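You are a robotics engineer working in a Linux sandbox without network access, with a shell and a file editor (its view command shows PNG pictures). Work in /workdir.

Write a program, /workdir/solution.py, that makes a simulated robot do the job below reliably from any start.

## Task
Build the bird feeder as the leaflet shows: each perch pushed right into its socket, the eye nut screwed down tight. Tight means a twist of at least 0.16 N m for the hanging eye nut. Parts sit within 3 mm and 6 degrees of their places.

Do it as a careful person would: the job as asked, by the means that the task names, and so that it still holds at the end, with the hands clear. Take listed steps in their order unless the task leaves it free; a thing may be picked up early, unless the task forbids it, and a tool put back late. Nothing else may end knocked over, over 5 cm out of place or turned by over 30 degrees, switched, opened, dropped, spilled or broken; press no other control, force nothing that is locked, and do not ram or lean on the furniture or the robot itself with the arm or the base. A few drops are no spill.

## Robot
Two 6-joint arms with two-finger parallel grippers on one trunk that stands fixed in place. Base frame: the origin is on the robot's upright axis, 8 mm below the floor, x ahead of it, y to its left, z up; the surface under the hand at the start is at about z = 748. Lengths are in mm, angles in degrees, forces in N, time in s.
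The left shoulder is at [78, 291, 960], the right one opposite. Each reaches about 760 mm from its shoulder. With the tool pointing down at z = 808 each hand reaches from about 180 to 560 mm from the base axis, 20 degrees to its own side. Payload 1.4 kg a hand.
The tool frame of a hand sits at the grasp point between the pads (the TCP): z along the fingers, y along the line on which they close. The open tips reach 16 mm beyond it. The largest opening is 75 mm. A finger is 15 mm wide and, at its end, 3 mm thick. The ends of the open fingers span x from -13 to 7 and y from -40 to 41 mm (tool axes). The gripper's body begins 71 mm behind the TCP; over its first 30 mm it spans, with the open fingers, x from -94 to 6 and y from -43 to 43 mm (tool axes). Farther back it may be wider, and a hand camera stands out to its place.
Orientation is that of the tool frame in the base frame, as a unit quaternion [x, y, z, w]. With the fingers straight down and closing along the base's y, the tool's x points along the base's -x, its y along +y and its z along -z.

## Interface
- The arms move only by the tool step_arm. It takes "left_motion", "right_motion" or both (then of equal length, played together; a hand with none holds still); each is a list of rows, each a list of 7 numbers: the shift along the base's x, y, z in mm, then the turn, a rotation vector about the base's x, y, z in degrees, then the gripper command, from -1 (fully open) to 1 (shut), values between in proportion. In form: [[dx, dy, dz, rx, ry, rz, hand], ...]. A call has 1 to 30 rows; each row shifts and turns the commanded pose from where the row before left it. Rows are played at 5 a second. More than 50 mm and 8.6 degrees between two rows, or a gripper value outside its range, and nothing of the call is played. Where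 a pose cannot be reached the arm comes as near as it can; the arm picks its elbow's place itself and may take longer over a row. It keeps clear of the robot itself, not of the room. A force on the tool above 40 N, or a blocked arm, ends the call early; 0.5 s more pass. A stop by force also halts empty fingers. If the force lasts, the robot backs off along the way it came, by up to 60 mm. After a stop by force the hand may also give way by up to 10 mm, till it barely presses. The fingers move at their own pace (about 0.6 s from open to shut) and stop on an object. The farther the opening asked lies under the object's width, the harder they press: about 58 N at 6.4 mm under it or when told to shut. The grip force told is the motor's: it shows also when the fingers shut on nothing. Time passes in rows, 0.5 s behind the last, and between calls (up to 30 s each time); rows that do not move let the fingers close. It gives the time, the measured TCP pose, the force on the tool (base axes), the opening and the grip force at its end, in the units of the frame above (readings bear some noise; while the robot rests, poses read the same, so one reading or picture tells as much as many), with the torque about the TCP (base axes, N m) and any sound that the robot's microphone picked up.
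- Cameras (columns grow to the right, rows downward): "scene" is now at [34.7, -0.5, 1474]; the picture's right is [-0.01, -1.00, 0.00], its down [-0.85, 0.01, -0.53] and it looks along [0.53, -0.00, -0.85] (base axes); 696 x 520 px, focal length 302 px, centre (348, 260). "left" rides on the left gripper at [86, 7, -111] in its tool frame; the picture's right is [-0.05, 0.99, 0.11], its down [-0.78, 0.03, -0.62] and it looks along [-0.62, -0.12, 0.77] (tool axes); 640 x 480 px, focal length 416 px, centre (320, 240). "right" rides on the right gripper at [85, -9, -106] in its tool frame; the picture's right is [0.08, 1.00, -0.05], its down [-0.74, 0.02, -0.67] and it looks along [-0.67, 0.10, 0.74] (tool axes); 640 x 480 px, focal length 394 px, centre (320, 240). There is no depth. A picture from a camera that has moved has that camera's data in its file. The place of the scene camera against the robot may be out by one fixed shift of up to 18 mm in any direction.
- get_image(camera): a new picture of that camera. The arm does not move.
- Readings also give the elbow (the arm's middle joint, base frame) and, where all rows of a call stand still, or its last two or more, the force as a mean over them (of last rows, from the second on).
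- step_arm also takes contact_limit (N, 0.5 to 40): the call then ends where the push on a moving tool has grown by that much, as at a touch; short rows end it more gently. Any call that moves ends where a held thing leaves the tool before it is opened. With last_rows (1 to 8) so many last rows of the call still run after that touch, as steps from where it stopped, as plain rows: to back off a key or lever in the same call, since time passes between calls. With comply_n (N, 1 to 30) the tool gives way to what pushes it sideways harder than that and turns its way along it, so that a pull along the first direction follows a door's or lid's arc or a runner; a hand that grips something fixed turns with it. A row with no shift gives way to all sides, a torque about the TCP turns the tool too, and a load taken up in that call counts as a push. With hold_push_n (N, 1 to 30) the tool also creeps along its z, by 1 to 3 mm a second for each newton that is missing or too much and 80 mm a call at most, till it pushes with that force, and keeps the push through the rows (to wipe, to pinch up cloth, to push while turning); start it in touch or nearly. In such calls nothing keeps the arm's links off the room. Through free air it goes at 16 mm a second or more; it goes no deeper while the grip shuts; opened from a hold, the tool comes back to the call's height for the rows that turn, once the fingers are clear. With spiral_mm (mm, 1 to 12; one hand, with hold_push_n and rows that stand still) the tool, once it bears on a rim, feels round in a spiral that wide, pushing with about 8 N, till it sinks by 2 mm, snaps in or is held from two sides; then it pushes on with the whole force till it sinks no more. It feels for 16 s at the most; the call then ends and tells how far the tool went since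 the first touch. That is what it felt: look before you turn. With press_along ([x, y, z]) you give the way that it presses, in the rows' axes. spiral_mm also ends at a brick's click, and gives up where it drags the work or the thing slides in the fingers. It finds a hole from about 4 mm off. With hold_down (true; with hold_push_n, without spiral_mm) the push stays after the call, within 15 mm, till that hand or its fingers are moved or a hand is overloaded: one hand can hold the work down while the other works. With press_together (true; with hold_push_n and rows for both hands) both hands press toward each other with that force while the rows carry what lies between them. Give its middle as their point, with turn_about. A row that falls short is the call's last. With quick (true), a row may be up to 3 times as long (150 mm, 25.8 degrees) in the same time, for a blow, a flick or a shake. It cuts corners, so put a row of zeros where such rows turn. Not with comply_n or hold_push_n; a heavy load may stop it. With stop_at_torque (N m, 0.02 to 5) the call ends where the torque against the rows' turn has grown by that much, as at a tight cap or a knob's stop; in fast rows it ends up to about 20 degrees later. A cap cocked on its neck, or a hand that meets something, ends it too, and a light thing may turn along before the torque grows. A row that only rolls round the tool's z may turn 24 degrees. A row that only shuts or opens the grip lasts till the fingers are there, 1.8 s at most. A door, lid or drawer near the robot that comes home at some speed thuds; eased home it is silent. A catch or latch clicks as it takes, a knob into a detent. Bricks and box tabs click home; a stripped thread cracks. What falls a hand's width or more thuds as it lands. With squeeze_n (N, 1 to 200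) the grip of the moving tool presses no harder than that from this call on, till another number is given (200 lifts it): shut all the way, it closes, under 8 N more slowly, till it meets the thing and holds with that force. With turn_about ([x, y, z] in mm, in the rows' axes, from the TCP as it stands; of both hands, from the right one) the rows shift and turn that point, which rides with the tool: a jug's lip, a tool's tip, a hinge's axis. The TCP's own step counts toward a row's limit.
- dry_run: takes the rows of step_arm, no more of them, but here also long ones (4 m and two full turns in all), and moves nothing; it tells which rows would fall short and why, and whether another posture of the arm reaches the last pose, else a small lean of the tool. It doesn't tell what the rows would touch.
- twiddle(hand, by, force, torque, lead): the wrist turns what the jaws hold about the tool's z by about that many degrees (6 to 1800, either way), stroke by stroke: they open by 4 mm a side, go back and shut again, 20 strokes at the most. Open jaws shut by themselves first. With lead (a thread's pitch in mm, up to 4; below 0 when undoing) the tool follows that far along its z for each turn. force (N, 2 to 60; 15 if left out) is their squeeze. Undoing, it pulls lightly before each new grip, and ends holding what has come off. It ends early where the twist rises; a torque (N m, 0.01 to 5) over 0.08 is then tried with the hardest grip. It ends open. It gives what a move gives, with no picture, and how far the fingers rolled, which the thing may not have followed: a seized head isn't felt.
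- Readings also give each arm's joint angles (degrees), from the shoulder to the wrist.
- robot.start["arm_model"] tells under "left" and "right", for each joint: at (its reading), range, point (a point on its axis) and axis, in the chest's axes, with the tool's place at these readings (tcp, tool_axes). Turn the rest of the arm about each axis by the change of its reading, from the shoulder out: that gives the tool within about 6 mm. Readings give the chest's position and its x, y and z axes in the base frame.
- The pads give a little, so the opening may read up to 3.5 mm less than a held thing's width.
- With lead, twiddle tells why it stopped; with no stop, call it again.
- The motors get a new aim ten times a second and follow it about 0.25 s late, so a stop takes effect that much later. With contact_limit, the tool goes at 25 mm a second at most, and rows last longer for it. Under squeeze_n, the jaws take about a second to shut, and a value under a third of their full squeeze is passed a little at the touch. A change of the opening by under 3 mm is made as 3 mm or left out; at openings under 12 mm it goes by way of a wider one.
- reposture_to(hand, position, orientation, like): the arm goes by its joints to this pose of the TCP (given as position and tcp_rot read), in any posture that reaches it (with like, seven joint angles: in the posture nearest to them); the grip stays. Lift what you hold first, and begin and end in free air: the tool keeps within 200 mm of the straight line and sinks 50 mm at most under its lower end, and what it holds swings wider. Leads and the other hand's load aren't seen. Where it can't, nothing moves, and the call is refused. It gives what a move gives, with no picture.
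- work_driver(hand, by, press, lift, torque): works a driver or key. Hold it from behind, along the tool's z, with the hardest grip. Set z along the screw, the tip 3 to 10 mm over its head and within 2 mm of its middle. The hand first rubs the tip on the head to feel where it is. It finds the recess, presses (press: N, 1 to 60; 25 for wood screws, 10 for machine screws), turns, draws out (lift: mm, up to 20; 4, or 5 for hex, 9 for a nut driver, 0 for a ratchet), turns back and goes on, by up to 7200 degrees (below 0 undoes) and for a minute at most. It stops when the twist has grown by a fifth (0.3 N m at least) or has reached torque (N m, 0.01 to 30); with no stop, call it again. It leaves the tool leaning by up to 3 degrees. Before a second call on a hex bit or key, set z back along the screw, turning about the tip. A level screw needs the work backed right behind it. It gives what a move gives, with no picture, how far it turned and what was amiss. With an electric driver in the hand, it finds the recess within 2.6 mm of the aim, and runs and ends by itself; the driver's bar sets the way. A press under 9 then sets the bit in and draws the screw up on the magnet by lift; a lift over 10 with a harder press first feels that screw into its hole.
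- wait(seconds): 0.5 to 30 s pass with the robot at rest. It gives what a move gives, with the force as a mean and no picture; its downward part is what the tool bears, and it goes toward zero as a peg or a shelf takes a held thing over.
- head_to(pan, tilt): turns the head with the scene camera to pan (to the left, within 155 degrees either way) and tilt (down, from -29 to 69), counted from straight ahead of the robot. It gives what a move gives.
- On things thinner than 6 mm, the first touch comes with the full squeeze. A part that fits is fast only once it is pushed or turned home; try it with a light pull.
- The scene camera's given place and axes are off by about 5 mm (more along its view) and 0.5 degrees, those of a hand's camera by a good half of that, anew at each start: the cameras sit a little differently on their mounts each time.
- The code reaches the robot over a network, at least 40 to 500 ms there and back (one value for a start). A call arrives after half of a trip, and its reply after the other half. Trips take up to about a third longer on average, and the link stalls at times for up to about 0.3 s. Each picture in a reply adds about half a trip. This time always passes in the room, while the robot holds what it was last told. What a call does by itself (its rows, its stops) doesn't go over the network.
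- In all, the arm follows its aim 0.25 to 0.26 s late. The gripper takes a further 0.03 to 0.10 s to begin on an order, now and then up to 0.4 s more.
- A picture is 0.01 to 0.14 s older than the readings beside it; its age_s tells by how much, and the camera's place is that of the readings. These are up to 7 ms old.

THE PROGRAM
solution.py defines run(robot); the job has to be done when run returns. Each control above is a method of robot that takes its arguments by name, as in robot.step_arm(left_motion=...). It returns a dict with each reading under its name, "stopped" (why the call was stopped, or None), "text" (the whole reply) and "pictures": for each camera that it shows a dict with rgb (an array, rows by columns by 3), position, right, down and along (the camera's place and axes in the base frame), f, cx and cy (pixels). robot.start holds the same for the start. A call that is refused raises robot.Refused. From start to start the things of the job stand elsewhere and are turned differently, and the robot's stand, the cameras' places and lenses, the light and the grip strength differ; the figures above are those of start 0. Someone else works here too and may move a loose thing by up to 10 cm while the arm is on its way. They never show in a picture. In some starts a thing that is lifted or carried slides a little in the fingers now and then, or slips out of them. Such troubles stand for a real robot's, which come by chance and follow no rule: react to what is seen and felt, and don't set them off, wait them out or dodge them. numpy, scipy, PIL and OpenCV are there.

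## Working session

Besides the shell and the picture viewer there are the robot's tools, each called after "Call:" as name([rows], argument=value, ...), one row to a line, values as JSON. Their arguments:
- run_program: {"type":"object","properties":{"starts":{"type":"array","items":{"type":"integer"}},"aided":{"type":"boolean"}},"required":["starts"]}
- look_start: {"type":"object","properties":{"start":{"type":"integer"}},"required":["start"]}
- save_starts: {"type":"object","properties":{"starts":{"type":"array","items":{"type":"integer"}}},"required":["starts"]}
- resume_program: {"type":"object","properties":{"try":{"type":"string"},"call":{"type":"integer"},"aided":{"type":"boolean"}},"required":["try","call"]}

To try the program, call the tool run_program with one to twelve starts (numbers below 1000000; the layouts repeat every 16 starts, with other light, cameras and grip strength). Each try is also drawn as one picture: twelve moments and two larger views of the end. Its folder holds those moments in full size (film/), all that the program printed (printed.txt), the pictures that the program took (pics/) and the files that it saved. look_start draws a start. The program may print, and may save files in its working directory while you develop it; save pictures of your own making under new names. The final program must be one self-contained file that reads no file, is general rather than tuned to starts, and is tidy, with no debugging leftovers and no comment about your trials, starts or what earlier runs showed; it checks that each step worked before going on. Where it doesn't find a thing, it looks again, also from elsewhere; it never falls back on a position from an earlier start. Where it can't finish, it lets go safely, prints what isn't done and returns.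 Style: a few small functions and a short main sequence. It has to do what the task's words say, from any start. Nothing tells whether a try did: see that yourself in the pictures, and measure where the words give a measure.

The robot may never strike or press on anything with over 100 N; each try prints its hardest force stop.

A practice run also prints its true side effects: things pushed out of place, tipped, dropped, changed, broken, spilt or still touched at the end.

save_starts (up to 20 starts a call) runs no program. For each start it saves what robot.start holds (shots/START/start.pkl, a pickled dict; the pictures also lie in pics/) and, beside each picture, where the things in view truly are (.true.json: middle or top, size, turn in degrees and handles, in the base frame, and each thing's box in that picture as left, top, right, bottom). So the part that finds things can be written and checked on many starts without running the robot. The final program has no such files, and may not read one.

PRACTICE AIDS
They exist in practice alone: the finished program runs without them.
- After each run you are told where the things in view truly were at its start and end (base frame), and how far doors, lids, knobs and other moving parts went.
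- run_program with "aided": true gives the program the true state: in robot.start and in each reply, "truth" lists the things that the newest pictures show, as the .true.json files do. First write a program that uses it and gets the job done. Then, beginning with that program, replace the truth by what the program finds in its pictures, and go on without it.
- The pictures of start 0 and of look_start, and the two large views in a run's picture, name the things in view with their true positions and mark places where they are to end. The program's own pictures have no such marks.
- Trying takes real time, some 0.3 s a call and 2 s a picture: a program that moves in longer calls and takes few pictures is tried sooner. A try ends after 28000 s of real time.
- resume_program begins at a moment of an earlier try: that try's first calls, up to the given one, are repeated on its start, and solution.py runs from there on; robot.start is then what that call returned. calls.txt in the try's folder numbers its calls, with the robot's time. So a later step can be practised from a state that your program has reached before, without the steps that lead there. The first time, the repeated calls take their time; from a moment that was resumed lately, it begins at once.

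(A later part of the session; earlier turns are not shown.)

```bash
cd /workdir; cat src/j_perch.py src/k_nut.py src/m_survey.py src/z_main.py tools/aid.py exp.py solution.py
```

```text
# ---------------------------------------------------------------- the perches

PERCH_SEAT, PERCH_TRAVEL = 63.2, 19.8
HOLD_DOWN, FIRM_PUSH = 12, 22


def in_socket(world, ring, short=0):
    """The pose of a perch that points at the ring pose from its -x side and is so far short of its seat."""
    return ring @ pose(np.array([-PERCH_SEAT - short, 0, SOCKET_HEIGHT]) * world.scale)


def socket_stages(world, ring):
    return [raised(in_socket(world, ring, 40), 20), in_socket(world, ring, 30), in_socket(world, ring)]


def best_hold(world, arm, ring, points):
    """Score and grip for holding a ring pose from its +x side."""
    grips = building_grips(world, "ring")[1]
    grips = grips[abs(azimuth(grips[:, :3, 2])) > 105]
    scores = ease(world, arm, placing_poses([ring], grips), points, WIDE_OPEN)
    return scores.max(), grips[scores.argmax()]


def plan_perch(world, ring, points):
    """Score, pushing arm, its wanted grips, the other's hold and all obstacles, for the -x socket of a ring pose."""
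    plans = [(0, None, None, None, None)]
    for arm in world.arms:
        score, hold = best_hold(world, world.other(arm), ring, points)
        if score > 0:
            crowd = np.vstack([points, body_cloud(world.other(arm), [ring @ hold]), apply(ring, CLOUDS["ring"] * world.scale)])
            grips, worth = wanted_grips(world, arm, "perch", socket_stages(world, ring), crowd)
            plans.append((min(score, worth.max(initial=0)), arm, {arm: (grips, worth)}, hold, crowd))
    return max(plans, key=lambda plan: plan[0])


def line_ease(world, line, points):
    """How easily all four perches can be pushed in if they lie along this line."""
    score = 99
    for seat, side in zip(*grid((SEATS[2], SEATS[4]), (0, 180))):
        if score > 0:
            score = min(score, plan_perch(world, on_rod(world, seat) @ spin(Z, line + side - world.line), points)[0])
    return score


def choose_line(world):
    """Settles along which line the perches will lie, and makes room for the hands if there is none."""
    lines = np.arange(0, 180, 10)
    for attempt in range(8):
        scores = np.array([line_ease(world, line, scenery(world, *world.loose("cone"))) for line in lines])
        world.line = lines[(scores * (4 + (np.roll(scores, 1) > 0) + (np.roll(scores, -1) > 0))).argmax()]
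        note("LINE", world.line, scores.round().astype(int))
        if scores.max() > 2 / (1 + attempt):
            return
        make_room(world)
    raise Trouble("there is no room for the perches")


def make_room(world):
    """Drags the base to where both arms reach it, or else shifts the part that is nearest to it."""
    base = world.stack[0]
    here, shifts = origin(base.pose()) * (1, 1, 0), box(np.arange(-100, 101, 10), np.arange(-100, 101, 10), [0])
    gaps = cKDTree(scenery(world, *world.stack)[:, :2]).query(np.linspace(here + 0 * shifts, here + shifts, 6)[..., :2])[0]
    ranges = np.max([norm((here + shifts - origin(arm.mount))[:, :2], axis=1) for arm in world.arms], 0)
    costs = np.maximum(ranges, 660) + 0.1 * norm(shifts, axis=1) + 9 * np.maximum(95 - gaps[1:].min(0), 0)
    costs += 9 * np.maximum(((here + shifts + Z) @ world.area.T).max(1), 0)
    if len(world.stack) == 1 and costs.min() < costs[len(costs) // 2] - 20:
        drag_base(world, shifts[costs.argmin()])
    else:
        nearest = min(world.loose(*KIT[:9]), key=lambda part: norm((part.cloud() - here)[:, :2], axis=1).min())
        relay(world, nearest, lambda place: norm((origin(place) - here)[:2]) / 20 - 12)


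def drag_base(world, shift):
    base, grips = world.stack[0], building_grips(world, "base").reshape(-1, 4, 4)
    goal = pose(shift) @ base.pose()
    wanted = {arm: (grips, taking_ease(world, arm, base, goal, grips)) for arm in world.arms}
    score, arm, grip = best_grip(world, base, base.pose(), wanted)
    if score <= 0:
        raise Trouble("the base cannot be taken")
    note("DRAG", shift, score, arm.name)
    grasp(world, arm, base, grip, lift=0)
    tool = pose(shift) @ arm.pose()
    bear(world, {arm: 3 * unit(shift)}, 2)
    glide(world, arm, tool, pace=6, free=False)
    bear(world, {arm: 0}, 2)
    glide(world, arm, arm.pose(), free=False)
    note("dragged", difference(goal, base.pose()))
    release(world, arm, world.table, pose(np.r_[origin(base.pose())[:2], world.level]), base.resting(4))
    look(world, arm)


def claim(world, perch, mine, theirs):
    """High for a perch that is easy to take with my grips and hard to take with the other arm's."""
    own, other = (best_grip(world, perch, perch.pose(), wanted)[0] for wanted in (mine, theirs))
    return 3 * min(own, 3) + 0.2 * own - min(other, 5)


def fit_perch(world, side):
    """Pushes a perch into one socket of the uppermost ring, which the other hand holds against the push."""
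    ring = world.stack[-1]

    def facing():
        return ring.pose() @ spin(Z, side)

    score, arm, wanted, hold, crowd = plan_perch(world, facing(), scenery(world, ring))
    if score <= 0:
        raise Trouble("there is no room to push a perch in")
    note("PERCH", side, score, arm.name)
    holder = world.other(arm)
    perch = max(world.loose("perch"), key=lambda perch: claim(world, perch, wanted, {holder: wanted[arm]}))
    grip = fetch(world, perch, wanted)[1]
    stages = socket_stages(world, facing())
    turn = best_turn(world, arm, stages, grip, crowd)
    attend(world, arm, origin(stages[-1]), placing_poses(stages, turn @ inv(perch.local())))
    watch(world, arm, world.stack)
    glide(world, arm, carrying(arm, in_socket(world, facing(), PERCH_TRAVEL + 9) @ turn), pace=8)
    watch(world, arm, world.stack)
    clasp(world, holder, ring, spin(Z, side) @ hold, 40)
    bear(world, {holder: -HOLD_DOWN * Z})
    world.stack[0].loosen(NUDGE)
    ring.loosen((0.5, 0.5, 0.2, 0.5, 0.5, 2))
    way, tip = facing()[:3, 0], turn[0, :3] * PERCH_HALF * world.scale
    line_up(world, arm, lambda: in_socket(world, facing(), PERCH_TRAVEL) @ turn, tip, way, 0.7, world.stack)
    note("thrust", origin(inv(in_socket(world, facing())) @ perch.pose()))
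    bear(world, {arm: 4 * way}, 2)
    glide(world, arm, carrying(arm, in_socket(world, facing()) @ turn), pace=4, free=False)
    note("slid", origin(inv(in_socket(world, facing())) @ perch.pose()))
    for push in (FIRM_PUSH / 2, FIRM_PUSH, 0):
        bear(world, {arm: push * way, holder: -HOLD_DOWN * Z - push * way})
        note("pushed", push, origin(inv(in_socket(world, facing())) @ perch.pose()))
    release(world, arm, ring, in_socket(world, facing()), (4, 0.3, 0.3, 0, 1, 1))
    let_go(world, holder, "ring")
    world.stack[0].loosen(2 * NUDGE)
    ring.loosen((0.5, 0.5, 0.2, 0.5, 0.5, 3))
    stand_by(world, arm, origin(perch.pose()), azimuth(way))
    found = look(world, arm, world.stack + [perch])[perch]
    short = -(inv(in_socket(world, facing())) @ perch.pose())[0, 3]
    note("PERCHED", found, short, azimuth(ring.pose()[:3, 0]))
    if not found or short > 2:
        raise Trouble("a perch is not home")


def true_up(world):
    """Turns the upper ring until its perches lie over the lower ones."""
    lower, upper = world.stack[2], world.stack[4]
    for _ in range(4):
        error = wrap(azimuth(lower.pose()[:3, 0]) - azimuth(upper.pose()[:3, 0]), 180)
        note("TRUE UP", error)
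        if abs(error) < 2:
            return
        grips = building_grips(world, "ring").reshape(-1, 4, 4)
        _, arm, grip = best_grip(world, upper, upper.pose(), {arm: (grips, 12) for arm in world.arms})
        make_way(world, world.other(arm), body_cloud(arm, placing_poses([upper.pose()], grip)))
        clasp(world, arm, upper, grip, 25)
        glide(world, arm, upper.pose() @ spin(Z, error) @ inv(upper.pose()) @ arm.pose(), free=False)
        upper.put(world.stack[0], upper.pose() @ spin(Z, error), (0.6, 0.6, 0.5, 0.2, 0.2, 3))
        lower.loosen((0, 0, 0, 0, 0, 2))
        let_go(world, arm, "ring")
        look(world, arm)
    raise Trouble("the perches are not in one line")


# ---------------------------------------------------------------- the eye nut

ROOF_TOP, EYE_OPENING, RIM_LEAD, TIGHT = 35.4, 50, 4, 0.25


def on_eye(world, heading):
    """Tool poses with the nut's eye between the jaws."""
    return pose(world.stack[-1].point(0, 0, 30)) @ crossing(heading, 68, 0, 13)


def stroke_start(world):
    """The arm and the heading from which a quarter turn clockwise is easiest."""
    headings, plans = np.arange(-180, 180, 10), []
    for arm in world.arms:
        scores = ease(world, arm, placing_poses([np.eye(4)], on_eye(world, headings)), scenery(world, world.stack[-1]), EYE_OPENING)
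        scores = np.min([np.roll(scores, shift) for shift in range(-1, 11)], 0)
        plans.append((scores.max(), arm, headings[scores.argmax()]))
    note("STROKES", [(round(plan[0], 2), plan[2]) for plan in plans])
    return max(plans, key=lambda plan: plan[0])[1:]


def firm_stroke(world, arm, start, end, twists):
    """Turns in short steps, pressing the base onto the table, and tells whether the nut became tight.

    twists gathers the readings; their median is what the joints' friction adds to them."""
    width = arm.opening
    bear(world, {arm: -15 * Z})
    for heading in np.linspace(start, end, int((start - end) / 7) + 2)[1:]:
        twists.append(glide(world, arm, on_eye(world, heading), free=False)[arm.name + "_torque"][2])
        note("twist", heading, twists[-1], arm.opening)
        if np.mean(twists[-2:]) > TIGHT + np.clip(np.median(twists), 0, 0.2) or arm.opening < width - 1.2:
            return True
    return False


def screw_down(world):
    """Turns the eye a quarter at a time, gripping its faces and its rim by turns, until it is tight."""
    base, roof, nut = world.stack[0], *world.stack[-2:]
    arm, first = stroke_start(world)
    skew = (first - azimuth(nut.pose()[:3, 0])) % 180
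    start, rim, twists = first - skew % 90, skew >= 90, []
    attend(world, arm, nut.point(0, 0, 0), [backed(on_eye(world, start), 70), *on_eye(world, first - np.array([0, 90, 45]))])
    set_jaws(world, arm, EYE_OPENING)
    for _ in range(32):
        for eye in world.arms:
            look(world, eye, [roof, nut])
        gap = nut.point(0, 0, 0)[2] - roof.point(0, 0, ROOF_TOP)[2]
        firm, lead = gap < 0.9 or len(twists) > 0, RIM_LEAD * rim
        settle(world, arm, on_eye(world, start + lead), 8)
        set_jaws(world, arm, 0, squeeze_n=200 if firm else 20)
        note("STROKE", rim, gap, arm.opening)
        if firm:
            tight = firm_stroke(world, arm, start + lead, first - 90 + lead, twists)
        else:
            bear(world, {arm: -1.5 * Z}, 1)
            glide(world, arm, on_eye(world, first - 90 + lead), free=False)
        bear(world, {arm: 0}, 5 if firm else 1)
        set_jaws(world, arm, EYE_OPENING)
        if firm and tight:
            return glide(world, arm, backed(arm.pose(), 70))
        nut.put(base, pose(nut.point(0, 0, -0.25), (first - 90 * (not rim)) * Z), (0.3, 0.3, 0.5, 0.2, 0.2, 2))
        base.loosen(NUDGE / 2)
        start, rim = first, not rim
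    raise Trouble("the nut does not get tight")


# ---------------------------------------------------------------- looking round

LOOKOUTS = [(50, 220), (45, 370), (5, 370), (-28, 370), (-35, 220), (10, 220)]


def scan(world, arm):
    """Checks the known parts in a new picture and searches it for the missing ones."""
    view = world.view(arm)
    for part in list(world.parts):
        fit(view, part)
    for part in list(world.missing):
        detect(view, part)


def survey(world, thorough):
    """Looks with the head, then with the hands from above: everywhere, or until nothing is missing."""
    for arm in world.arms:
        hover(world, arm)
    for pan in (28, -28, 0):
        world.call("head_to", pan=pan, tilt=56)
        scan(world, None)
    for arm in world.arms:
        for lookout in LOOKOUTS:
            if thorough or world.missing:
                hover(world, arm, *lookout)
                scan(world, arm)
        hover(world, arm)
    if world.missing:
        raise Trouble(f"a {world.missing[0].kind} is nowhere to be seen")


def map_room(world):
    """Takes the space among the parts as free table, and fences off what lies beyond it and the perches' rest."""
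    centres = np.array([origin(part.pose())[:2] for part in world.parts], np.float32)
    world.area = ConvexHull(centres).equations
    frame = pose(world.level * Z, wrap(cv2.minAreaRect(centres)[2], 90) * Z)
    spread = apply(inv(frame), scenery(world)[:-len(world.fixtures)])
    (near, right, _), (far, left, _) = spread.min(0) - (0, 250, 0), spread.max(0) + (60, 250, 0)
    heights = np.arange(0, 241, 40)
    fence = np.vstack([box([far], np.arange(right, left, 30), heights), box(np.arange(near, far, 30), (right, left), heights)])
    perches = np.array([perch.pose() for perch in world.loose("perch")])
    yaws = azimuth(perches[:, :3, 0])
    rest = pose(np.r_[origin(perches).mean(0)[:2], world.level], (yaws[0] + np.median(wrap(yaws - yaws[0], 180))) * Z)
    rails = box((-27, 27), np.arange(-78, 79, 4), [14]) * world.scale
    world.fixtures = np.vstack([PLATFORM, apply(frame, fence), apply(rest, rails)])
    world.stack = world.loose("base")
    note("ROOM", azimuth(frame[:3, 0]), world.scale, world.level)


# ---------------------------------------------------------------- the job

def put_aside(world, arm):
    """Takes the load off the rod, if it is on it, and puts it down at a free place."""
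    part, top = arm.load, on_rod(world, ROD_TOP + 25)
    if norm((origin(part.pose()) - origin(top))[:2]) < 25:
        glide(world, arm, raised(arm.pose(), (origin(top) - origin(part.pose()))[2]), free=False)
    grips = {arm: (inv(part.local())[None], 12)}
    set_down(world, arm, max(free_places(world, part, 150), key=lambda place: best_grip(world, part, raised(place, 4), grips)[0]))


def recover(world):
    """Empties both hands and finds again whatever has gone astray."""
    bear(world, {arm: 0 for arm in world.arms})
    for arm in world.arms:
        if arm.load and arm.opening < 3:
            world.lose(arm.load)
            arm.load = None
        if not arm.load and not arm.grip:
            set_jaws(world, arm, min(arm.opening + 20, WIDE_OPEN))
            glide(world, arm, backed(arm.pose(), 70))
    for arm in world.arms:
        take_aim(world, arm)
        if arm.load:
            put_aside(world, arm)
    survey(world, False)


def insist(world, step, *arguments):
    """Does one step of the job, and starts it afresh after a mishap."""
    for attempt in range(5):
        try:
            if attempt:
                recover(world)
            return step(world, *arguments)
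        except Trouble as trouble:
            note("TROUBLE", trouble)
            last = trouble
    raise last


STEPS = [
    ("finding the parts", survey, True),
    ("mapping the table", map_room),
    ("making room round the base", choose_line),
    ("cone", stack, "cone"),
    ("lower ring", stack, "ring"),
    ("first perch", fit_perch, 0),
    ("second perch", fit_perch, 180),
    ("lower tube", stack, "tube"),
    ("upper ring", stack, "ring"),
    ("third perch", fit_perch, 0),
    ("fourth perch", fit_perch, 180),
    ("lining up the perches", true_up),
    ("upper tube", stack, "tube"),
    ("lid", stack, "lid"),
    ("roof", stack, "roof"),
    ("eye nut", stack, "nut"),
    ("tightening the nut", screw_down),
]
"""truth-based stand-in for the detector, and picture saving; exec'd into the library's namespace"""
import pickle as _pk
def truth_pose(w,t):
    k=dev.KIND[t['name']]; c=np.array(t['centre'],float); s=w.scale
    if k=='perch': return pose(c,(0,0,t['yaw']))
    if k=='nut': return pose(c,(0,0,t['yaw']))@spin(X,106)@slide(Z,-22*s)
    return pose([*c[:2],t['foot_top_z'][0]],(0,0,t['yaw']))
def detect(view,part):
    w=view.world; th=w.robot.any.get('truth'); th=th['things'] if isinstance(th,dict) else th
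    for t in th:
        if t['name'] in('feeder base','rain roof','tube lid','port ring') and not hasattr(w,'z0'): w.z0=t['foot_top_z'][0]
    for t in th:
        if dev.KIND.get(t['name'])!=part.kind: continue
        T=slide(Z,w.level-w.z0)@truth_pose(w,t)
        if any(p.kind==part.kind and norm(origin(p.pose())-origin(T))<22 for p in w.parts): continue
        if part.kind not in('nut','perch') and t['tilt']>5: note('TIPPED',t); continue
        part.put(w.table,T,part.resting(6)); w.missing.remove(part); w.parts.append(part); note('found',part.kind,origin(T))
        fit(view,part); return
_view=World.view
def _v(w,arm=None):
    v=_view(w,arm)
    if getattr(w,'keep',None):
        with open('survey.pkl','ab') as fh: _pk.dump((w.robot.n,arm.name if arm else 'scene',cv2.imencode('.png',v.rgb)[1]),fh)
    return v
World.view=_v
_survey=survey
def survey(w,thorough):
    w.keep=not hasattr(w.robot.r,'aims')
    try: _survey(w,thorough)
    finally: w.keep=False
STEPS[0]=(STEPS[0][0],survey,True)
exec(open('/workdir/tools/aid.py').read())
def experiment(robot):
    w=World(robot)
    for name,step,*a in STEPS:
        note('STEP',name); insist(w,step,*a); dev.checkpoint(w,name.replace(' ','_'))
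    for arm in w.arms: hover(w,arm)
    note('DONE')
import os; os.environ.setdefault("OMP_NUM_THREADS","1"); os.environ.setdefault("OPENBLAS_NUM_THREADS","1")
import sys; sys.dont_write_bytecode=True; sys.path.insert(0,'/workdir/tools')
def run(robot):
    import dev; S=dev.load(); ns=S.__dict__; ns['dev']=dev
    exec(compile(open('/workdir/exp.py').read(),'/workdir/exp.py','exec'),ns)
    try: ns['experiment'](dev.rig(S,robot))
    except Exception:
        import traceback; S.note(traceback.format_exc()); print(traceback.format_exc().splitlines()[-1])
```

```bash
cd /workdir; cat tools/dev.py tools/mock.py tools/n.sh tools/ov.py tools/jj.py; ls runs/029_start15
```

```text
"""development loader: executes src/*.py into one module 'sol' (picklable)"""
import sys,glob,types,pickle,os
def source(upto='z'):
    return ''.join(open(f).read() for f in sorted(glob.glob('/workdir/src/[a-z]_*.py')) if os.path.basename(f)[0]<=upto)
def load():
    m=types.ModuleType('sol'); sys.modules['sol']=m; m.trace=lambda *a:None; m.note=lambda *a,**k:None
    for f in sorted(glob.glob('/workdir/src/[a-z]_*.py')): exec(compile(open(f).read(),f,'exec'),m.__dict__)
    return m
KIND={'feeder base':'base','seed cone':'cone','port ring':'ring','seed tube':'tube','tube lid':'lid','rain roof':'roof','wooden perch':'perch','hanging eye nut':'nut'}
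ORDER=['base','roof','ring','lid','cone','tube','nut','perch']
def things(start):
    import json; seen={}
    for c in('scene','left','right'):
        for t in json.load(open(f'/workdir/shots/{start}/pics/000_{c}.true.json'))['things']: seen[t['name'],tuple(t['centre'])]=t
    return list(seen.values())
def seed(S,w,th,noise=0,sig=3):
    import numpy as np
    base=[t for t in th if t['name']=='feeder base'][0]; s=base['size'][2]/247; z0=base['foot_top_z'][0]; dz=w.level-z0
    for k in ORDER:
        for t in th:
            if KIND.get(t['name'])!=k: continue
            c=np.array(t['centre'],float)+[*w.rng.normal(size=2)*noise,dz]; sp=[sig,sig,.05,.02,.02,0]
            T=S.pose([*c[:2],w.level],(0,0,t['yaw']))
            if k=='ring': sp[5]=5
            if k=='perch': T=S.pose(c,(0,0,t['yaw'])); sp=[sig,sig,1.5,0,.5,4]
            if k=='nut': T=S.pose(c,(0,0,t['yaw']))@S.spin(S.X,106)@S.slide(S.Z,-22*s); sp=[sig,1,sig,3,6,3]
            w.parts.append(S.Part(w,k,T,sp))
def overlay(S,view,part,rows,im=None,k=2):
    import cv2,numpy as np
    if im is None:
        im=view.rgb.copy(); e=cv2.morphologyEx(np.isfinite(view.robot_depth).astype(np.uint8),cv2.MORPH_GRADIENT,np.ones((2,2),np.uint8)); im[e>0]=(255,128,0)
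        im=cv2.resize(im,None,fx=k,fy=k,interpolation=cv2.INTER_CUBIC)
    if part is not None and len(rows):
        px,n,_=view.outline(part,rows); d,t=view.match(px,n,2)
        for u,a,b in zip(px,d,t): cv2.circle(im,tuple(np.rint((u+.5)*k-.5).astype(int)),1,(0,255,255) if abs(a)<1 and b>.3 else (255,0,255),-1)
    return im
class Spy:
    """wraps the robot: numbers calls, logs replies"""
    def __init__(s,robot,n0=0): s.r=robot; s.start=robot.start; s.Refused=robot.Refused; s.n=n0; s.last=robot.start; s.t=0; s.truth={}
    def __getattr__(s,name):
        def f(**k):
            r=getattr(s.r,name)(**k); s.n+=1
            if 'left_position' in r: s.last=r; s.t=r.get('t',0)
            s.any=r
            with open('log.pkl','ab') as fh: pickle.dump((s.n,name,k,{a:(b if a!='pictures' else {c:{x:y for x,y in p.items() if x!='rgb'} for c,p in b.items()}) for a,b in r.items()}),fh)
            return r
        return f
def rig(S,robot,draw=True):
    import numpy as np,cv2,time
    np.set_printoptions(suppress=True,linewidth=200,precision=2)
    spy=Spy(robot); t0=time.time()
    def note(*a):
        with open('notes.txt','a') as fh: print(f'[{spy.n} t{spy.t:.0f} w{time.time()-t0:.0f}]',*[round(float(x),2) if isinstance(x,(float,np.floating)) else x for x in a],file=fh)
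    cur={}
    def trace(view,part,rows,share,sur):
        cur.setdefault('txt',[]).append(f'{part.kind}:{share:.2f}/{sur:.0f}')
        if draw: cur['im']=overlay(S,view,part,rows,cur.get('im'))
    look0=S.look
    def look(w,arm,*a,**k):
        cur.clear(); r=look0(w,arm,*a,**k); note('  look',arm.name if arm else 'scene',' '.join(cur.get('txt',[])))
        if 'im' in cur: cv2.imwrite(f'o{spy.n:04d}.jpg',cur['im'][...,::-1],[1,85])
        return r
    S.note,S.trace,S.look=note,trace,look
    return spy
def checkpoint(w,name,**extra):
    spy=w.robot; w.robot=None
    with open(f'ck_{name}.pkl','wb') as fh: pickle.dump((w,spy.n,extra),fh)
    w.robot=spy; sys.modules['sol'].note('CHECKPOINT',name,'call',spy.n)
def restore(spy,path):
    w,n,extra=pickle.load(open(path,'rb')); w.robot=spy; spy.n=n
    for a in w.arms:
        if not hasattr(a,'lag'): a.lag=sys.modules['sol'].Lag()
    return w,extra
def topdown(S,w,ghost=(),k=.45):
    """top view: x up, y left"""
    import cv2,numpy as np
    im=np.full((int(950*k),int(1500*k),3),255,np.uint8); f=lambda p:np.c_[(750-p[:,1])*k,(950-p[:,0])*k].astype(np.int32)
    for q in f(w.fixtures): cv2.circle(im,tuple(q),1,(150,150,150),-1)
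    col=dict(base=(0,100,0),roof=(0,170,0),ring=(0,60,0),lid=(0,0,220),cone=(0,200,220),tube=(220,180,120),nut=(0,120,200),perch=(40,70,140))
    for p in w.parts: cv2.fillConvexPoly(im,cv2.convexHull(f(p.cloud())),col[p.kind])
    for a,q,c in [(a,a.joints,(0,0,0)) for a in w.arms]+[(a,q,(255,0,255)) for a,q in ghost]:
        for h,fr in a.pieces(q,a.opening): cv2.polylines(im,[cv2.convexHull(f(S.apply(fr,h.corners)))],True,c,1)
    return im
"""kinematic stand-in for the robot; python tools/mock.py [start] runs exp.py against it"""
import sys,pickle,os,numpy as np; sys.path.insert(0,'/workdir/tools')
import dev
from scipy.spatial.transform import Rotation
class Mock:
    class Refused(Exception): pass
    def __init__(s,S,start): s.S=S; s.start=pickle.load(open(f'/workdir/shots/{start}/start.pkl','rb')); s.w=None; s.t=0; s.q={}; s.th=dev.things(start); s.tq=0
    def reply(s):
        r=dict(s.start,t=s.t,stopped=None,text='t',pictures={},truth=s.th)
        for a in s.w.arms:
            T=s.S.link_frames(a.mount,s.q.get(a.name,a.joints))[-1]; r[a.name+'_position']=T[:3,3].tolist(); r[a.name+'_tcp_rot']=Rotation.from_matrix(T[:3,:3]).as_quat().tolist(); r[a.name+'_grip_width']=a.grip if a.grip>0 else s.width(a)
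        if any(a.force[2]<-14 for a in s.w.arms): s.tq+=1
        r['left_torque']=r['right_torque']=[0,0,.1+.04*max(0,s.tq-30)]
        return r
    def width(s,a):
        p=a.load or getattr(a,'target',None)
        return dict(base=6,perch=7,nut=19,cone=14,ring=57,tube=57,lid=17,roof=22)[p.kind]*s.w.scale if len(s.w.stack)<9 else 6
    def step_arm(s,**k):
        S=s.S
        for a in s.w.arms:
            rows=k.get(a.name+'_motion')
            if not rows: continue
            rows=np.array(rows); assert len(rows)<=30 and np.linalg.norm(rows[:,:3],axis=1).max()<50 and np.linalg.norm(rows[:,3:6],axis=1).max()<8.6
            T=s.aims.setdefault(a.name,a.reading(s.start)); q=s.q.get(a.name,a.joints)
            for row in rows:
                T=S.nudged(T,row[:6]); c=S.joint_angles(a.mount,T)[0]
                q=np.clip(q,c-a.lag.predict(q,np.ones(6)),c-a.lag.predict(q,-np.ones(6)))
            s.aims[a.name]=T; s.q[a.name]=q
        s.t+=len(k.get('left_motion') or k['right_motion'])*.2+.7; return s.reply()
    aims=None
    def wait(s,**k): return s.reply()
    def head_to(s,**k): return s.reply()
    def get_image(s,camera):
        p=dict(s.start['pictures'][camera]); s.t+=.3
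        for a in s.w.arms:
            if a.name==camera:
                T=s.S.link_frames(a.mount,a.joints)[-1]@a.camera_mount; p.update(position=T[:3,3],right=T[:3,0],down=T[:3,1],along=T[:3,2])
        return dict(s.reply(),pictures={camera:p})
def setup(start,quiet=False):
    S=dev.load(); m=Mock(S,start); m.aims={}; S.dev=dev
    call=S.World.call; view=S.World.view
    def c(w,*a,**k): m.w=w; return call(w,*a,**k)
    def v(w,*a,**k): m.w=w; return view(w,*a,**k)
    clasp=S.clasp
    def cl(w,a,p,*x): a.target=p; return clasp(w,a,p,*x)
    S.clasp=cl
    init=S.World.__init__
    def i(w,r):
        init(w,r); b=[t for t in m.th if t['name']=='feeder base'][0]; w.belief.mean[w.growth]=b['size'][2]/247-1; w.belief.mean[w.table.index[2]]=b['foot_top_z'][0]-745
    S.World.__init__=i; S.View.__init__=lambda v,w,p,c:setattr(v,'world',w)
    S.World.call,S.World.view=c,v; S.fit=lambda *a,**k:True
    os.makedirs(f'/workdir/tmp/mock/{start}',exist_ok=True); os.chdir(f'/workdir/tmp/mock/{start}')
    for f in ('notes.txt','log.pkl'):
        if os.path.exists(f): os.remove(f)
    return S,m
if __name__=='__main__':
    S,m=setup(int(sys.argv[1]) if len(sys.argv)>1 else 3)
    dev.checkpoint=lambda *a,**k:None
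    exec(compile(open('/workdir/exp.py').read(),'/workdir/exp.py','exec'),S.__dict__)
    try: S.experiment(dev.rig(S,m,False))
    finally: print(''.join(l[:170].rstrip()+'\n' for l in open('notes.txt').readlines() if 'look' not in l)[-int(os.environ.get('N',1500)):])
#!/bin/bash
# n.sh run start from to [width] [exclude]: notes between two call numbers
awk -v a=$3 -v b=$4 '/^\[[0-9]+ t/{n=substr($1,2)+0; if(n>=a&&n<=b){$2="";$3="";print}}' /workdir/runs/$1_start$2/notes.txt | tr -s ' ' | grep -vE "${6:-zzzz}" | cut -c2-${5:-140}
import sys; sys.path.insert(0,'/workdir/tools'); from mont import mont
from PIL import Image, ImageDraw
import numpy as np,glob,argparse
a=argparse.ArgumentParser(); a.add_argument('run'); a.add_argument('n',nargs='+',type=int); a.add_argument('-k',default='240,260,1040,960'); a.add_argument('-s',type=float,default=.75); a.add_argument('-c',type=int,default=3); a.add_argument('-raw',action='store_true'); a=a.parse_args()
d=glob.glob(f'/workdir/runs/{a.run}*')[0]; ims=[]
for n in a.n:
    f=f'{d}/o{n:04d}.jpg'
    if a.raw or not glob.glob(f):
        f=glob.glob(f'{d}/pics/{n:03d}_*.png')[0]; im=Image.open(f).convert('RGB'); im=im.resize((im.width*2,im.height*2),Image.BICUBIC)
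    else: im=Image.open(f)
    if im.width==1280: im=im.rotate(180)
    im=im.crop(tuple(map(int,a.k.split(',')))); im=im.resize((int(im.width*a.s),int(im.height*a.s)),Image.LANCZOS); ImageDraw.Draw(im).text((4,4),str(n),fill=(255,0,255),font_size=20); ims.append(np.array(im))
mont(ims,'/workdir/tmp/m.png',a.c)
"""jj.py run start arm from to : per step_arm call: rows, command - joints before, joint change, command - joints after"""
import sys,pickle; sys.path.insert(0,'/workdir/tools'); import dev,numpy as np
S=dev.load()
def log(d):
    out=[]
    with open(d+'/log.pkl','rb') as f:
        while 1:
            try: out.append(pickle.load(f))
            except EOFError: return out
def series(run,start,name):
    st=pickle.load(open(f'/workdir/shots/{start}/start.pkl','rb')); a=S.Arm(S.Belief(),name,st); aim=a.aim; q=a.joints; out=[]
    for n,c,k,r in log(f'/workdir/runs/{run}_start{start}'):
        if name+'_position' not in r: continue
        rows=k.get(name+'_motion'); q1=S.joint_angles(a.mount,a.reading(r))[0]
        if rows:
            cs=[S.joint_angles(a.mount,aim)[0]]
            for row in rows: aim=S.nudged(aim,np.array(row[:6])); cs.append(S.joint_angles(a.mount,aim)[0])
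            out.append((n,np.array(cs),q,q1,r))
            if r['stopped'] or 'out of reach' in r['text']: aim=a.reading(r)
        if c=='reposture_to' and k['hand']==name: aim=S.pose(k['position'],S.Rotation.from_quat(k['orientation']).as_rotvec()/S.RAD)
        q=q1
    return out
if __name__=='__main__':
    run,start,name,lo,hi=sys.argv[1:6]; f=lambda v:' '.join(f'{x:5.2f}' for x in v)
    for n,cs,q,q1,r in series(run,start,name):
        if int(lo)<=n<=int(hi): print(n,len(cs)-1,f(cs[-1]-q),'|',f(q1-q),'|',f(cs[-1]-q1))
calls.txt
ck_cone.pkl
ck_finding_the_parts.pkl
ck_lower_ring.pkl
ck_making_room_round_the_base.pkl
ck_mapping_the_table.pkl
film
film.png
log.pkl
notes.txt
o0036.jpg
o0038.jpg
o0042.jpg
o0049.jpg
o0052.jpg
o0054.jpg
o0058.jpg
o0061.jpg
o0062.jpg
o0068.jpg
o0069.jpg
o0071.jpg
o0072.jpg
o0075.jpg
o0076.jpg
o0090.jpg
o0091.jpg
o0094.jpg
o0095.jpg
o0106.jpg
o0107.jpg
o0110.jpg
o0111.jpg
o0117.jpg
o0118.jpg
o0123.jpg
o0124.jpg
o0127.jpg
o0128.jpg
o0135.jpg
o0136.jpg
o0138.jpg
o0139.jpg
o0142.jpg
o0143.jpg
o0146.jpg
o0147.jpg
o0154.jpg
o0155.jpg
o0157.jpg
o0159.jpg
o0165.jpg
o0169.jpg
o0170.jpg
o0179.jpg
o0180.jpg
o0183.jpg
o0184.jpg
o0190.jpg
o0191.jpg
o0195.jpg
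o0197.jpg
o0203.jpg
o0206.jpg
o0207.jpg
o0209.jpg
o0210.jpg
o0212.jpg
o0214.jpg
o0229.jpg
o0232.jpg
o0259.jpg
o0261.jpg
o0267.jpg
o0270.jpg
o0271.jpg
o0273.jpg
o0274.jpg
o0276.jpg
o0278.jpg
o0293.jpg
pics
printed.txt
solution.py
```

```bash
cd /workdir; grep -n "STEP\|TROUBLE\|STOPPED\|FETCH\|RELAY\|PLACED\|entered\|PERCH\|pushed\|slid\|thrust\|DRAG" runs/029_start15/notes.txt | cut -c1-330 | head -70
```

```text
1:[0 t0 w0] STEP finding the parts
16:[34 t49 w35] STEP mapping the table
19:[34 t49 w35] STEP making room round the base
21:[34 t49 w36] DRAG [ -20. -100.    0.] 15.11 left
33:[49 t77 w60] STEP cone
34:[49 t77 w60] FETCH cone 3.61 left -61.0 55.0
59:[76 t119 w98] entered [ 1.25 -0.   -2.89]
78:[95 t138 w117] entered [ 2.51 -0.25 -1.02]
94:[111 t154 w133] entered [ 2.69 -0.29 -0.59]
112:[128 t170 w151] entered [ 2.27 -0.02 -2.  ]
133:[147 t186 w169] entered [-0.2   1.01 -7.8 ]
137:[155 t199 w182] PLACED cone [-0.06  0.1  -0.    0.33 -1.61  0.29]
139:[155 t199 w182] STEP lower ring
140:[155 t199 w182] FETCH ring 15.16 left 69.9 61.0
165:[184 t241 w228] entered [-0.11 -0.43 -6.55]
169:[191 t250 w239] PLACED ring [ 0.09 -0.31  0.06 -0.11  0.33 -0.03]
171:[191 t250 w239] STEP first perch
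172:[191 t250 w239] PERCH 0 4.51 right
173:[191 t250 w239] FETCH perch 4.7 right -47.55 30.0
209:[233 t316 w319] thrust [-17.81   1.39  -0.42]
210:[235 t319 w327] slid [4.02 2.26 0.53]
211:[236 t321 w331] pushed 11.0 [7.1  3.13 1.77]
212:[237 t322 w333] STOPPED t: 321.9
236:[237 t322 w333] TROUBLE a move ended early (out of reach)
237:[241 t330 w349] STOPPED t: 330.3
259:[241 t330 w349] TROUBLE a move ended early (stopped in row 6 (right hand): the held thing left the tool; the commanded pose is now the measured one)
261:[257 t359 w368] PERCH 0 5.27 right
262:[257 t359 w368] FETCH perch 5.21 right -49.06 30.0
294:[294 t415 w450] thrust [-22.63  -2.55  -0.22]
295:[296 t418 w455] slid [-7.12 -5.58 -0.2 ]
296:[297 t419 w459] pushed 11.0 [-3.78 -5.65 -0.45]
297:[298 t420 w461] STOPPED t: 420.3
320:[298 t420 w461] TROUBLE a move ended early (out of reach)
321:[301 t424 w467] STOPPED t: 424.3
343:[301 t424 w467] TROUBLE a move ended early (out of reach)
344:[304 t436 w483] STOPPED t: 435.7
366:[304 t436 w483] TROUBLE a move ended early (out of reach)
372:    note('STEP',name); insist(w,step,*a); dev.checkpoint(w,name.replace(' ','_'))
```

```bash
cd /workdir; sed -n 172,236p runs/029_start15/notes.txt | cut -c1-260
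```

```text
[191 t250 w239] PERCH 0 4.51 right
[191 t250 w239] FETCH perch 4.7 right -47.55 30.0
[195 t264 w248]   look right base:0.88/15 roof:0.92/4 ring:0.85/1 nut:0.61/3 perch:0.89/1 perch:0.87/0 perch:0.87/2 perch:0.84/6
[197 t267 w250]   look right perch:0.91/6
[198 t269 w251] settle [ 2.3  -4.05 -6.96 -0.17  0.04 -0.42]
[199 t271 w253] settle [ 2.09 -3.64 -6.84 -0.3   0.22 -0.58]
[200 t273 w255] settle [ 1.89 -3.3  -6.95 -0.31  0.22 -0.51]
[201 t274 w256] grip perch 6.9 [ 0.43 -2.18 -7.32 -0.33  0.22 -0.37]
[203 t276 w259]   look right perch:0.39/11
[203 t276 w259] in hand False [0. 0. 0. 0. 0. 0.]
[204 t282 w263] stand by -40 300 20 0.63
[206 t286 w268]   look right base:0.84/8 ring:0.81/1 perch:0.19/8
[207 t286 w269]   look left base:0.88/2 ring:0.88/3 perch:0.77/4
[209 t289 w271]   look right base:0.76/12 ring:0.77/2 perch:0.75/5
[210 t289 w271]   look left base:0.88/0 ring:0.89/0 perch:0.90/2
[212 t291 w274]   look left base:0.87/1 roof:0.90/2 ring:0.84/2 tube:1.00/9 perch:0.88/2 perch:0.43/1 perch:0.65/15
[214 t293 w276]   look left ring:0.87/6
[215 t296 w278] settle [-1.64 -0.7  -1.1   0.11  0.47 -0.12]
[216 t297 w279] settle [-0.24 -0.7  -0.44  0.02 -0.09  0.01]
[217 t299 w282] grip ring 60.0 [-0.37 -0.77 -0.54 -0.1  -0.25  0.1 ]
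[218 t300 w285] line up 0 gap 8.85 [11.15 -0.09  4.93] 4.7 False
[219 t302 w287] line up 0 gap 9.06 [ 3.24 -0.03  4.48] 0.27 False
[220 t303 w289] line up 0 gap 8.49 [ 2.14 -0.02  2.35] 0.6 False
[221 t304 w292] line up 0 gap 6.81 [-1.17  0.01  0.19] 0.22 False
[222 t305 w294] line up 0 gap 8.77 [-1.    0.01  0.37] 0.67 False
[223 t306 w297] line up 0 gap 10.68 [-1.04  0.01  0.22] 1.23 False
[224 t307 w299] line up 0 gap 12.97 [-1.43  0.01 -0.05] 2.02 False
[225 t309 w303] line up 0 gap 7.92 [-0.83  0.01 -1.02] 0.32 False
[226 t310 w305] line up 0 gap 8.73 [ 0.79 -0.01  1.02] 0.38 False
[227 t311 w307] line up 0 gap 7.91 [-0.84  0.01 -0.69] 0.41 False
[228 t312 w309] line up 0 gap 8.51 [ 0.01 -0.    0.01] 0.31 False
[229 t312 w310]   look right base:0.86/1 ring:0.88/3 perch:0.76/0
[229 t312 w310] line up 0 gap 8.3 [ 1.56 -0.01  2.04] 0.5 True
[230 t314 w312] line up 0 gap 7.24 [-1.9   0.01 -1.83] 1.18 False
[231 t315 w315] line up 0 gap 8.72 [ 0.5  -0.    0.61] 0.65 False
[232 t315 w315]   look right base:0.88/3 ring:0.91/1 perch:0.75/0
[232 t315 w315] line up 0 gap 8.08 [-0.17  0.    1.05] 0.39 True
[233 t316 w319] thrust [-17.81   1.39  -0.42]
[235 t319 w327] slid [4.02 2.26 0.53]
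[236 t321 w331] pushed 11.0 [7.1  3.13 1.77]
[237 t322 w333] STOPPED t: 321.9
left_position: [551.7, 162.7, 794.9]
left_tcp_rot: [0.359, 0.784, -0.242, 0.446]
left_contact_force: [0.4, 11.3, 10.0]
left_torque: [0.14, -0.02, 0.05]
left_grip_width: 60.0
left_gripper_force: 35.5
left_joint angles: [5.0, 43.1, 0.0, 110.1, -23.5, 49.4, -24.5]
left_elbow: [259.9, 283.0, 1153.2]
left hand out of reach, approached as far as the arm can: row 2 (row 2: the arm would meet the other arm; short by 9.0 mm and 2.0 degrees)
right_position: [537.1, 87.2, 790.5]
right_tcp_rot: [0.694, -0.557, 0.089, -0.448]
right_contact_force: [-4.4, -15.4, 2.0]
right_torque: [-0.16, 0.07, -0.09]
right_grip_width: 6.9
right_gripper_force: 52.3
right_joint angles: [43.4, 55.7, 0.0, 87.8, -17.7, 92.7, -60.6]
right_elbow: [233.0, -136.0, 1109.2]
right hand out of reach, approached as far as the arm can: row 2 (row 2: the arm would meet the other arm; short by 17.0 mm and 3.0 degrees)
left joints allow a turn about the tool's z of: [20.0, -140.0]
right joints allow a turn about the tool's z of: [10.0, 0.0]
chest position: [-0.3, -0.2, 960.0]
chest axes: [[1.0, 0.0, 0.0002], [0.0, 1.0, 0.0001], [-0.0002, -0.0001, 1.0]]
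head pan, tilt: [0.1, 55.9]
[237 t322 w333] TROUBLE a move ended early (out of reach)
```

View /workdir/runs/029_start15/film.png

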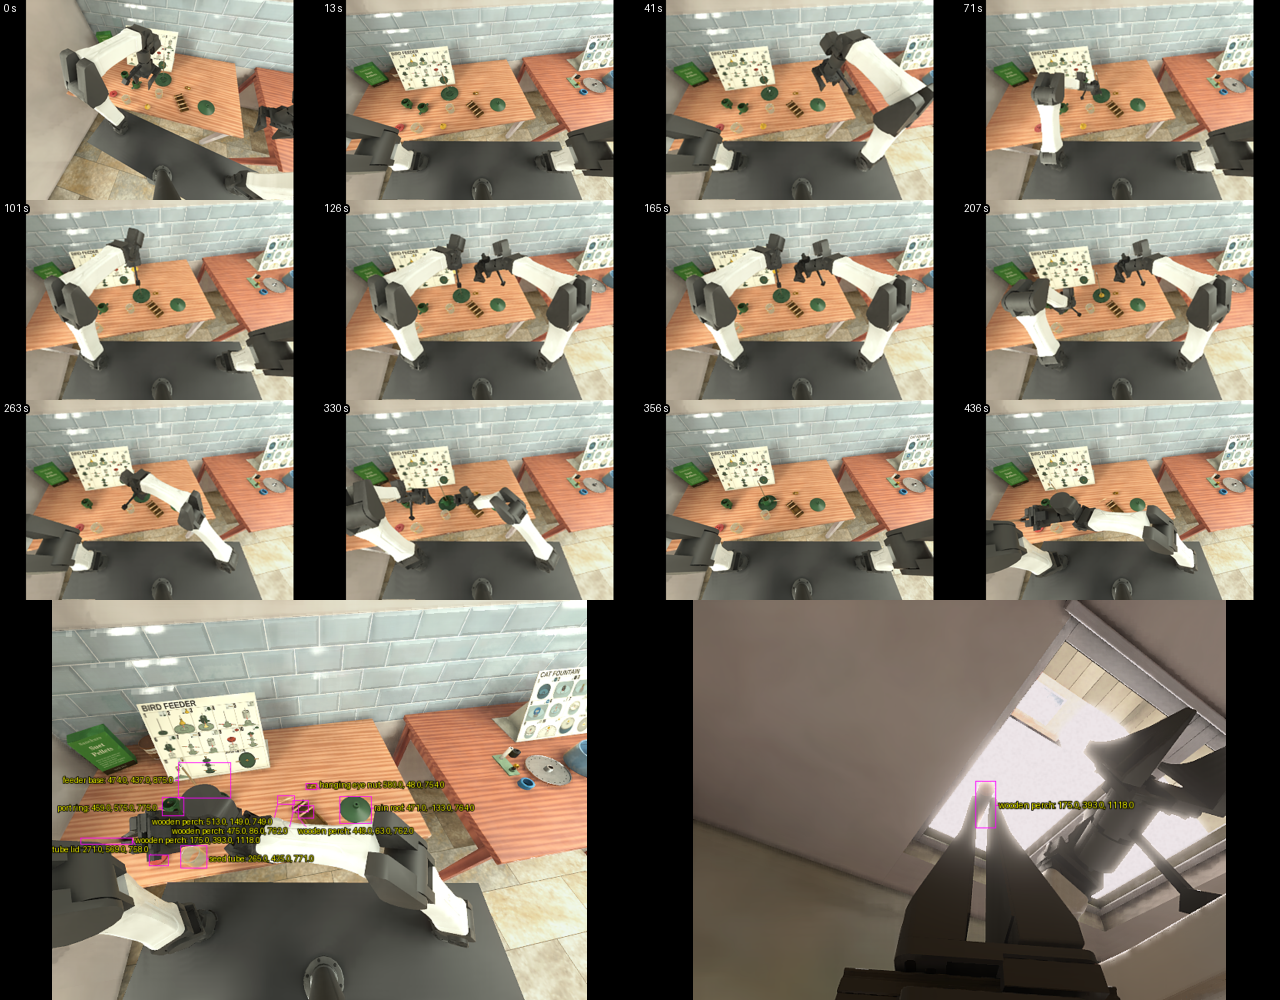

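```bash
cd /workdir; grep -h "out of reach, app" runs/029_start3/notes.txt runs/029_start15/notes.txt | cut -c1-220; echo; grep -n "STEP\|TROUBLE\|STOPPED\|FETCH\|RELAY\|PLACED\|entered\|PERCH\|pushed\|slid\|thrust\|DRAG\|grip" runs/029_start0/notes.txt | cut -c1-200 | head -50; echo; tail -n +19 runs/029_start9/notes.txt | grep -v "line up" | cut -c1-200 | head -40
```

```text
left hand out of reach, approached as far as the arm can: row 11 (row 11: the arm would meet the robot's body; short by 8.0 mm and 2.0 degrees)
left hand out of reach, approached as far as the arm can: row 1 (row 1: the arm would meet the robot's body; short by 19.0 mm and 6.0 degrees)
left hand out of reach, approached as far as the arm can: row 1 (row 1: the arm would meet the robot's body; short by 26.0 mm and 8.0 degrees)
left hand out of reach, approached as far as the arm can: row 2 (row 2: the arm would meet the other arm; short by 9.0 mm and 2.0 degrees)
right hand out of reach, approached as far as the arm can: row 2 (row 2: the arm would meet the other arm; short by 17.0 mm and 3.0 degrees)
left hand out of reach, approached as far as the arm can: row 2 (row 2: the arm would meet the other arm; short by 4.0 mm and 1.0 degrees)
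left hand out of reach, approached as far as the arm can: row 1 (row 1: the arm would meet the other arm; short by 11.0 mm and 3.0 degrees)
right hand out of reach, approached as far as the arm can: row 13 (row 13: the arm would meet the other arm; short by 10.0 mm and 1.0 degrees)

1:[0 t0 w0] STEP finding the parts
16:[34 t46 w34] STEP mapping the table
19:[34 t46 w34] STEP making room round the base
22:[34 t46 w38] STEP cone
23:[34 t46 w38] FETCH cone 7.65 left -48.0 55.0
29:[42 t62 w47] grip cone 13.4 [-2.2  -0.44 -2.3   0.04  0.67 -0.23]
50:[62 t86 w75] entered [ 0.45 -0.77 -6.21]
54:[70 t98 w89] PLACED cone [ 0.13  0.1   0.53  0.36 -1.97  0.1 ]
56:[70 t98 w89] STEP lower ring
57:[70 t98 w89] FETCH ring 5.31 left -0.79 55.0
61:[76 t110 w97] grip ring 57.6 [-1.41 -0.02 -1.15 -0.29 -0.12  0.33]
85:[100 t138 w132] entered [ 0.49  0.25 -5.87]
89:[107 t145 w142] PLACED ring [-0.13  0.43  0.1   0.28  0.24  5.02]
91:[107 t145 w142] STEP first perch
92:[107 t145 w142] PERCH 0 5.78 right
93:[107 t145 w142] FETCH perch 2.99 right 79.43 54.59
99:[115 t157 w153] grip perch 0.0 [ 0.63  0.35  1.37  0.4  -0.13  0.06]
100:[117 t160 w155] TROUBLE the jaws missed the perch
101:[131 t184 w170] PERCH 0 4.38 right
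102:[131 t184 w170] FETCH perch 5.28 right 68.73 49.73
104:[134 t191 w175] TROUBLE the perch is not where it was
106:[148 t211 w188] PERCH 0 4.04 right
107:[148 t211 w188] FETCH perch 1.43 right 56.21 48.0
109:[151 t218 w193] TROUBLE the perch is not where it was
111:[165 t238 w206] PERCH 0 4.05 right
112:[165 t238 w206] FETCH perch 4.99 right 63.3 49.73
117:[172 t251 w216] grip perch 6.6 [-1.13 -0.42 -0.03 -0.26  0.44  0.03]
128:[187 t272 w248] grip ring 56.8 [-0.36 -0.1   0.28 -0.19 -0.11  0.21]
153:[212 t303 w329] TROUBLE the perch could not be lined up
156:[235 t343 w368] PERCH 0 7.87 right
157:[235 t343 w368] FETCH perch 8.5 right 79.54 30.0
159:[239 t352 w375] TROUBLE the perch is not where it was
165:    note('STEP',name); insist(w,step,*a); dev.checkpoint(w,name.replace(' ','_'))
172:    grip = fetch(world, perch, wanted)[1]
175:    grasp(world, arm, part, grip)
178:    clasp(world, arm, part, grip, 50 if part.kind == "perch" else 25)

[34 t59 w39] STEP making room round the base
[34 t59 w42] LINE 110 [0 0 0 0 0 0 0 3 1 1 3 4 0 0 2 2 0 0]
[34 t59 w42] CHECKPOINT making_room_round_the_base call 34
[34 t59 w42] STEP cone
[34 t59 w42] FETCH cone 12.03 right 19.0 58.0
[37 t69 w48]   look right ring:0.81/15 ring:0.70/2 cone:0.71/2 tube:0.55/2 tube:0.49/1
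[39 t72 w49]   look right cone:0.77/1
[40 t75 w51] settle [-0.61 -1.06 -0.1  -0.13  0.12  0.02]
[41 t77 w52] grip cone 13.4 [-0.63 -1.02  0.26  0.02 -0.01  0.05]
[43 t79 w55]   look right cone:0.94/2
[43 t79 w55] in hand True [ 1.7   1.78 -0.16 -0.22 -0.63 -1.19]
[44 t85 w59] stand by -40 300 20 0.68
[46 t91 w65]   look right base:0.76/4 cone:0.95/1
[47 t91 w66]   look left base:0.90/1 cone:0.89/16
[50 t95 w70]   look right base:0.86/3 cone:0.95/0
[51 t95 w71]   look left base:0.90/1 cone:0.26/7
[53 t98 w73]   look right base:0.86/1 cone:0.95/0
[54 t98 w74]   look left base:0.94/0 cone:0.42/13
[65 t113 w87]   look right base:0.87/2 cone:0.95/0
[66 t113 w88]   look left base:0.94/1 cone:0.19/11
[69 t118 w93]   look right base:0.95/1 cone:0.94/0
[70 t118 w94]   look left base:0.93/0 cone:0.32/9
[70 t118 w94] entered [ 1.18  1.89 -9.83]
[73 t127 w101] seat [-1.46  0.66 -3.93  0.12  0.34  0.08]
[77 t133 w106]   look left base:0.89/0
[78 t133 w107]   look right base:0.81/13 cone:0.84/5
[78 t133 w107] PLACED cone [ 0.26  0.35  0.17  3.2  -2.17 -0.01]
[78 t133 w107] CHECKPOINT cone call 78
[78 t133 w107] STEP lower ring
[78 t133 w107] FETCH ring 7.51 right 42.28 61.0
[81 t144 w113]   look right base:0.91/5 ring:0.66/0 ring:0.73/6 tube:0.48/15 tube:0.56/2
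[83 t146 w115]   look right ring:0.36/7
[84 t149 w117] TROUBLE the ring is not where it was
[92 t167 w128] found ring [586.   106.   747.46]
[98 t176 w134] FETCH ring 7.36 right 42.25 61.0
[101 t185 w140]   look right base:0.96/4 ring:0.77/4 tube:0.37/7 tube:0.50/2 ring:0.73/1
[103 t188 w142]   look right ring:0.39/2
[104 t191 w143] TROUBLE the ring is not where it was
[112 t210 w155] found ring [586.   106.   747.21]
[118 t218 w161] FETCH ring 7.5 right 32.31 61.0
```

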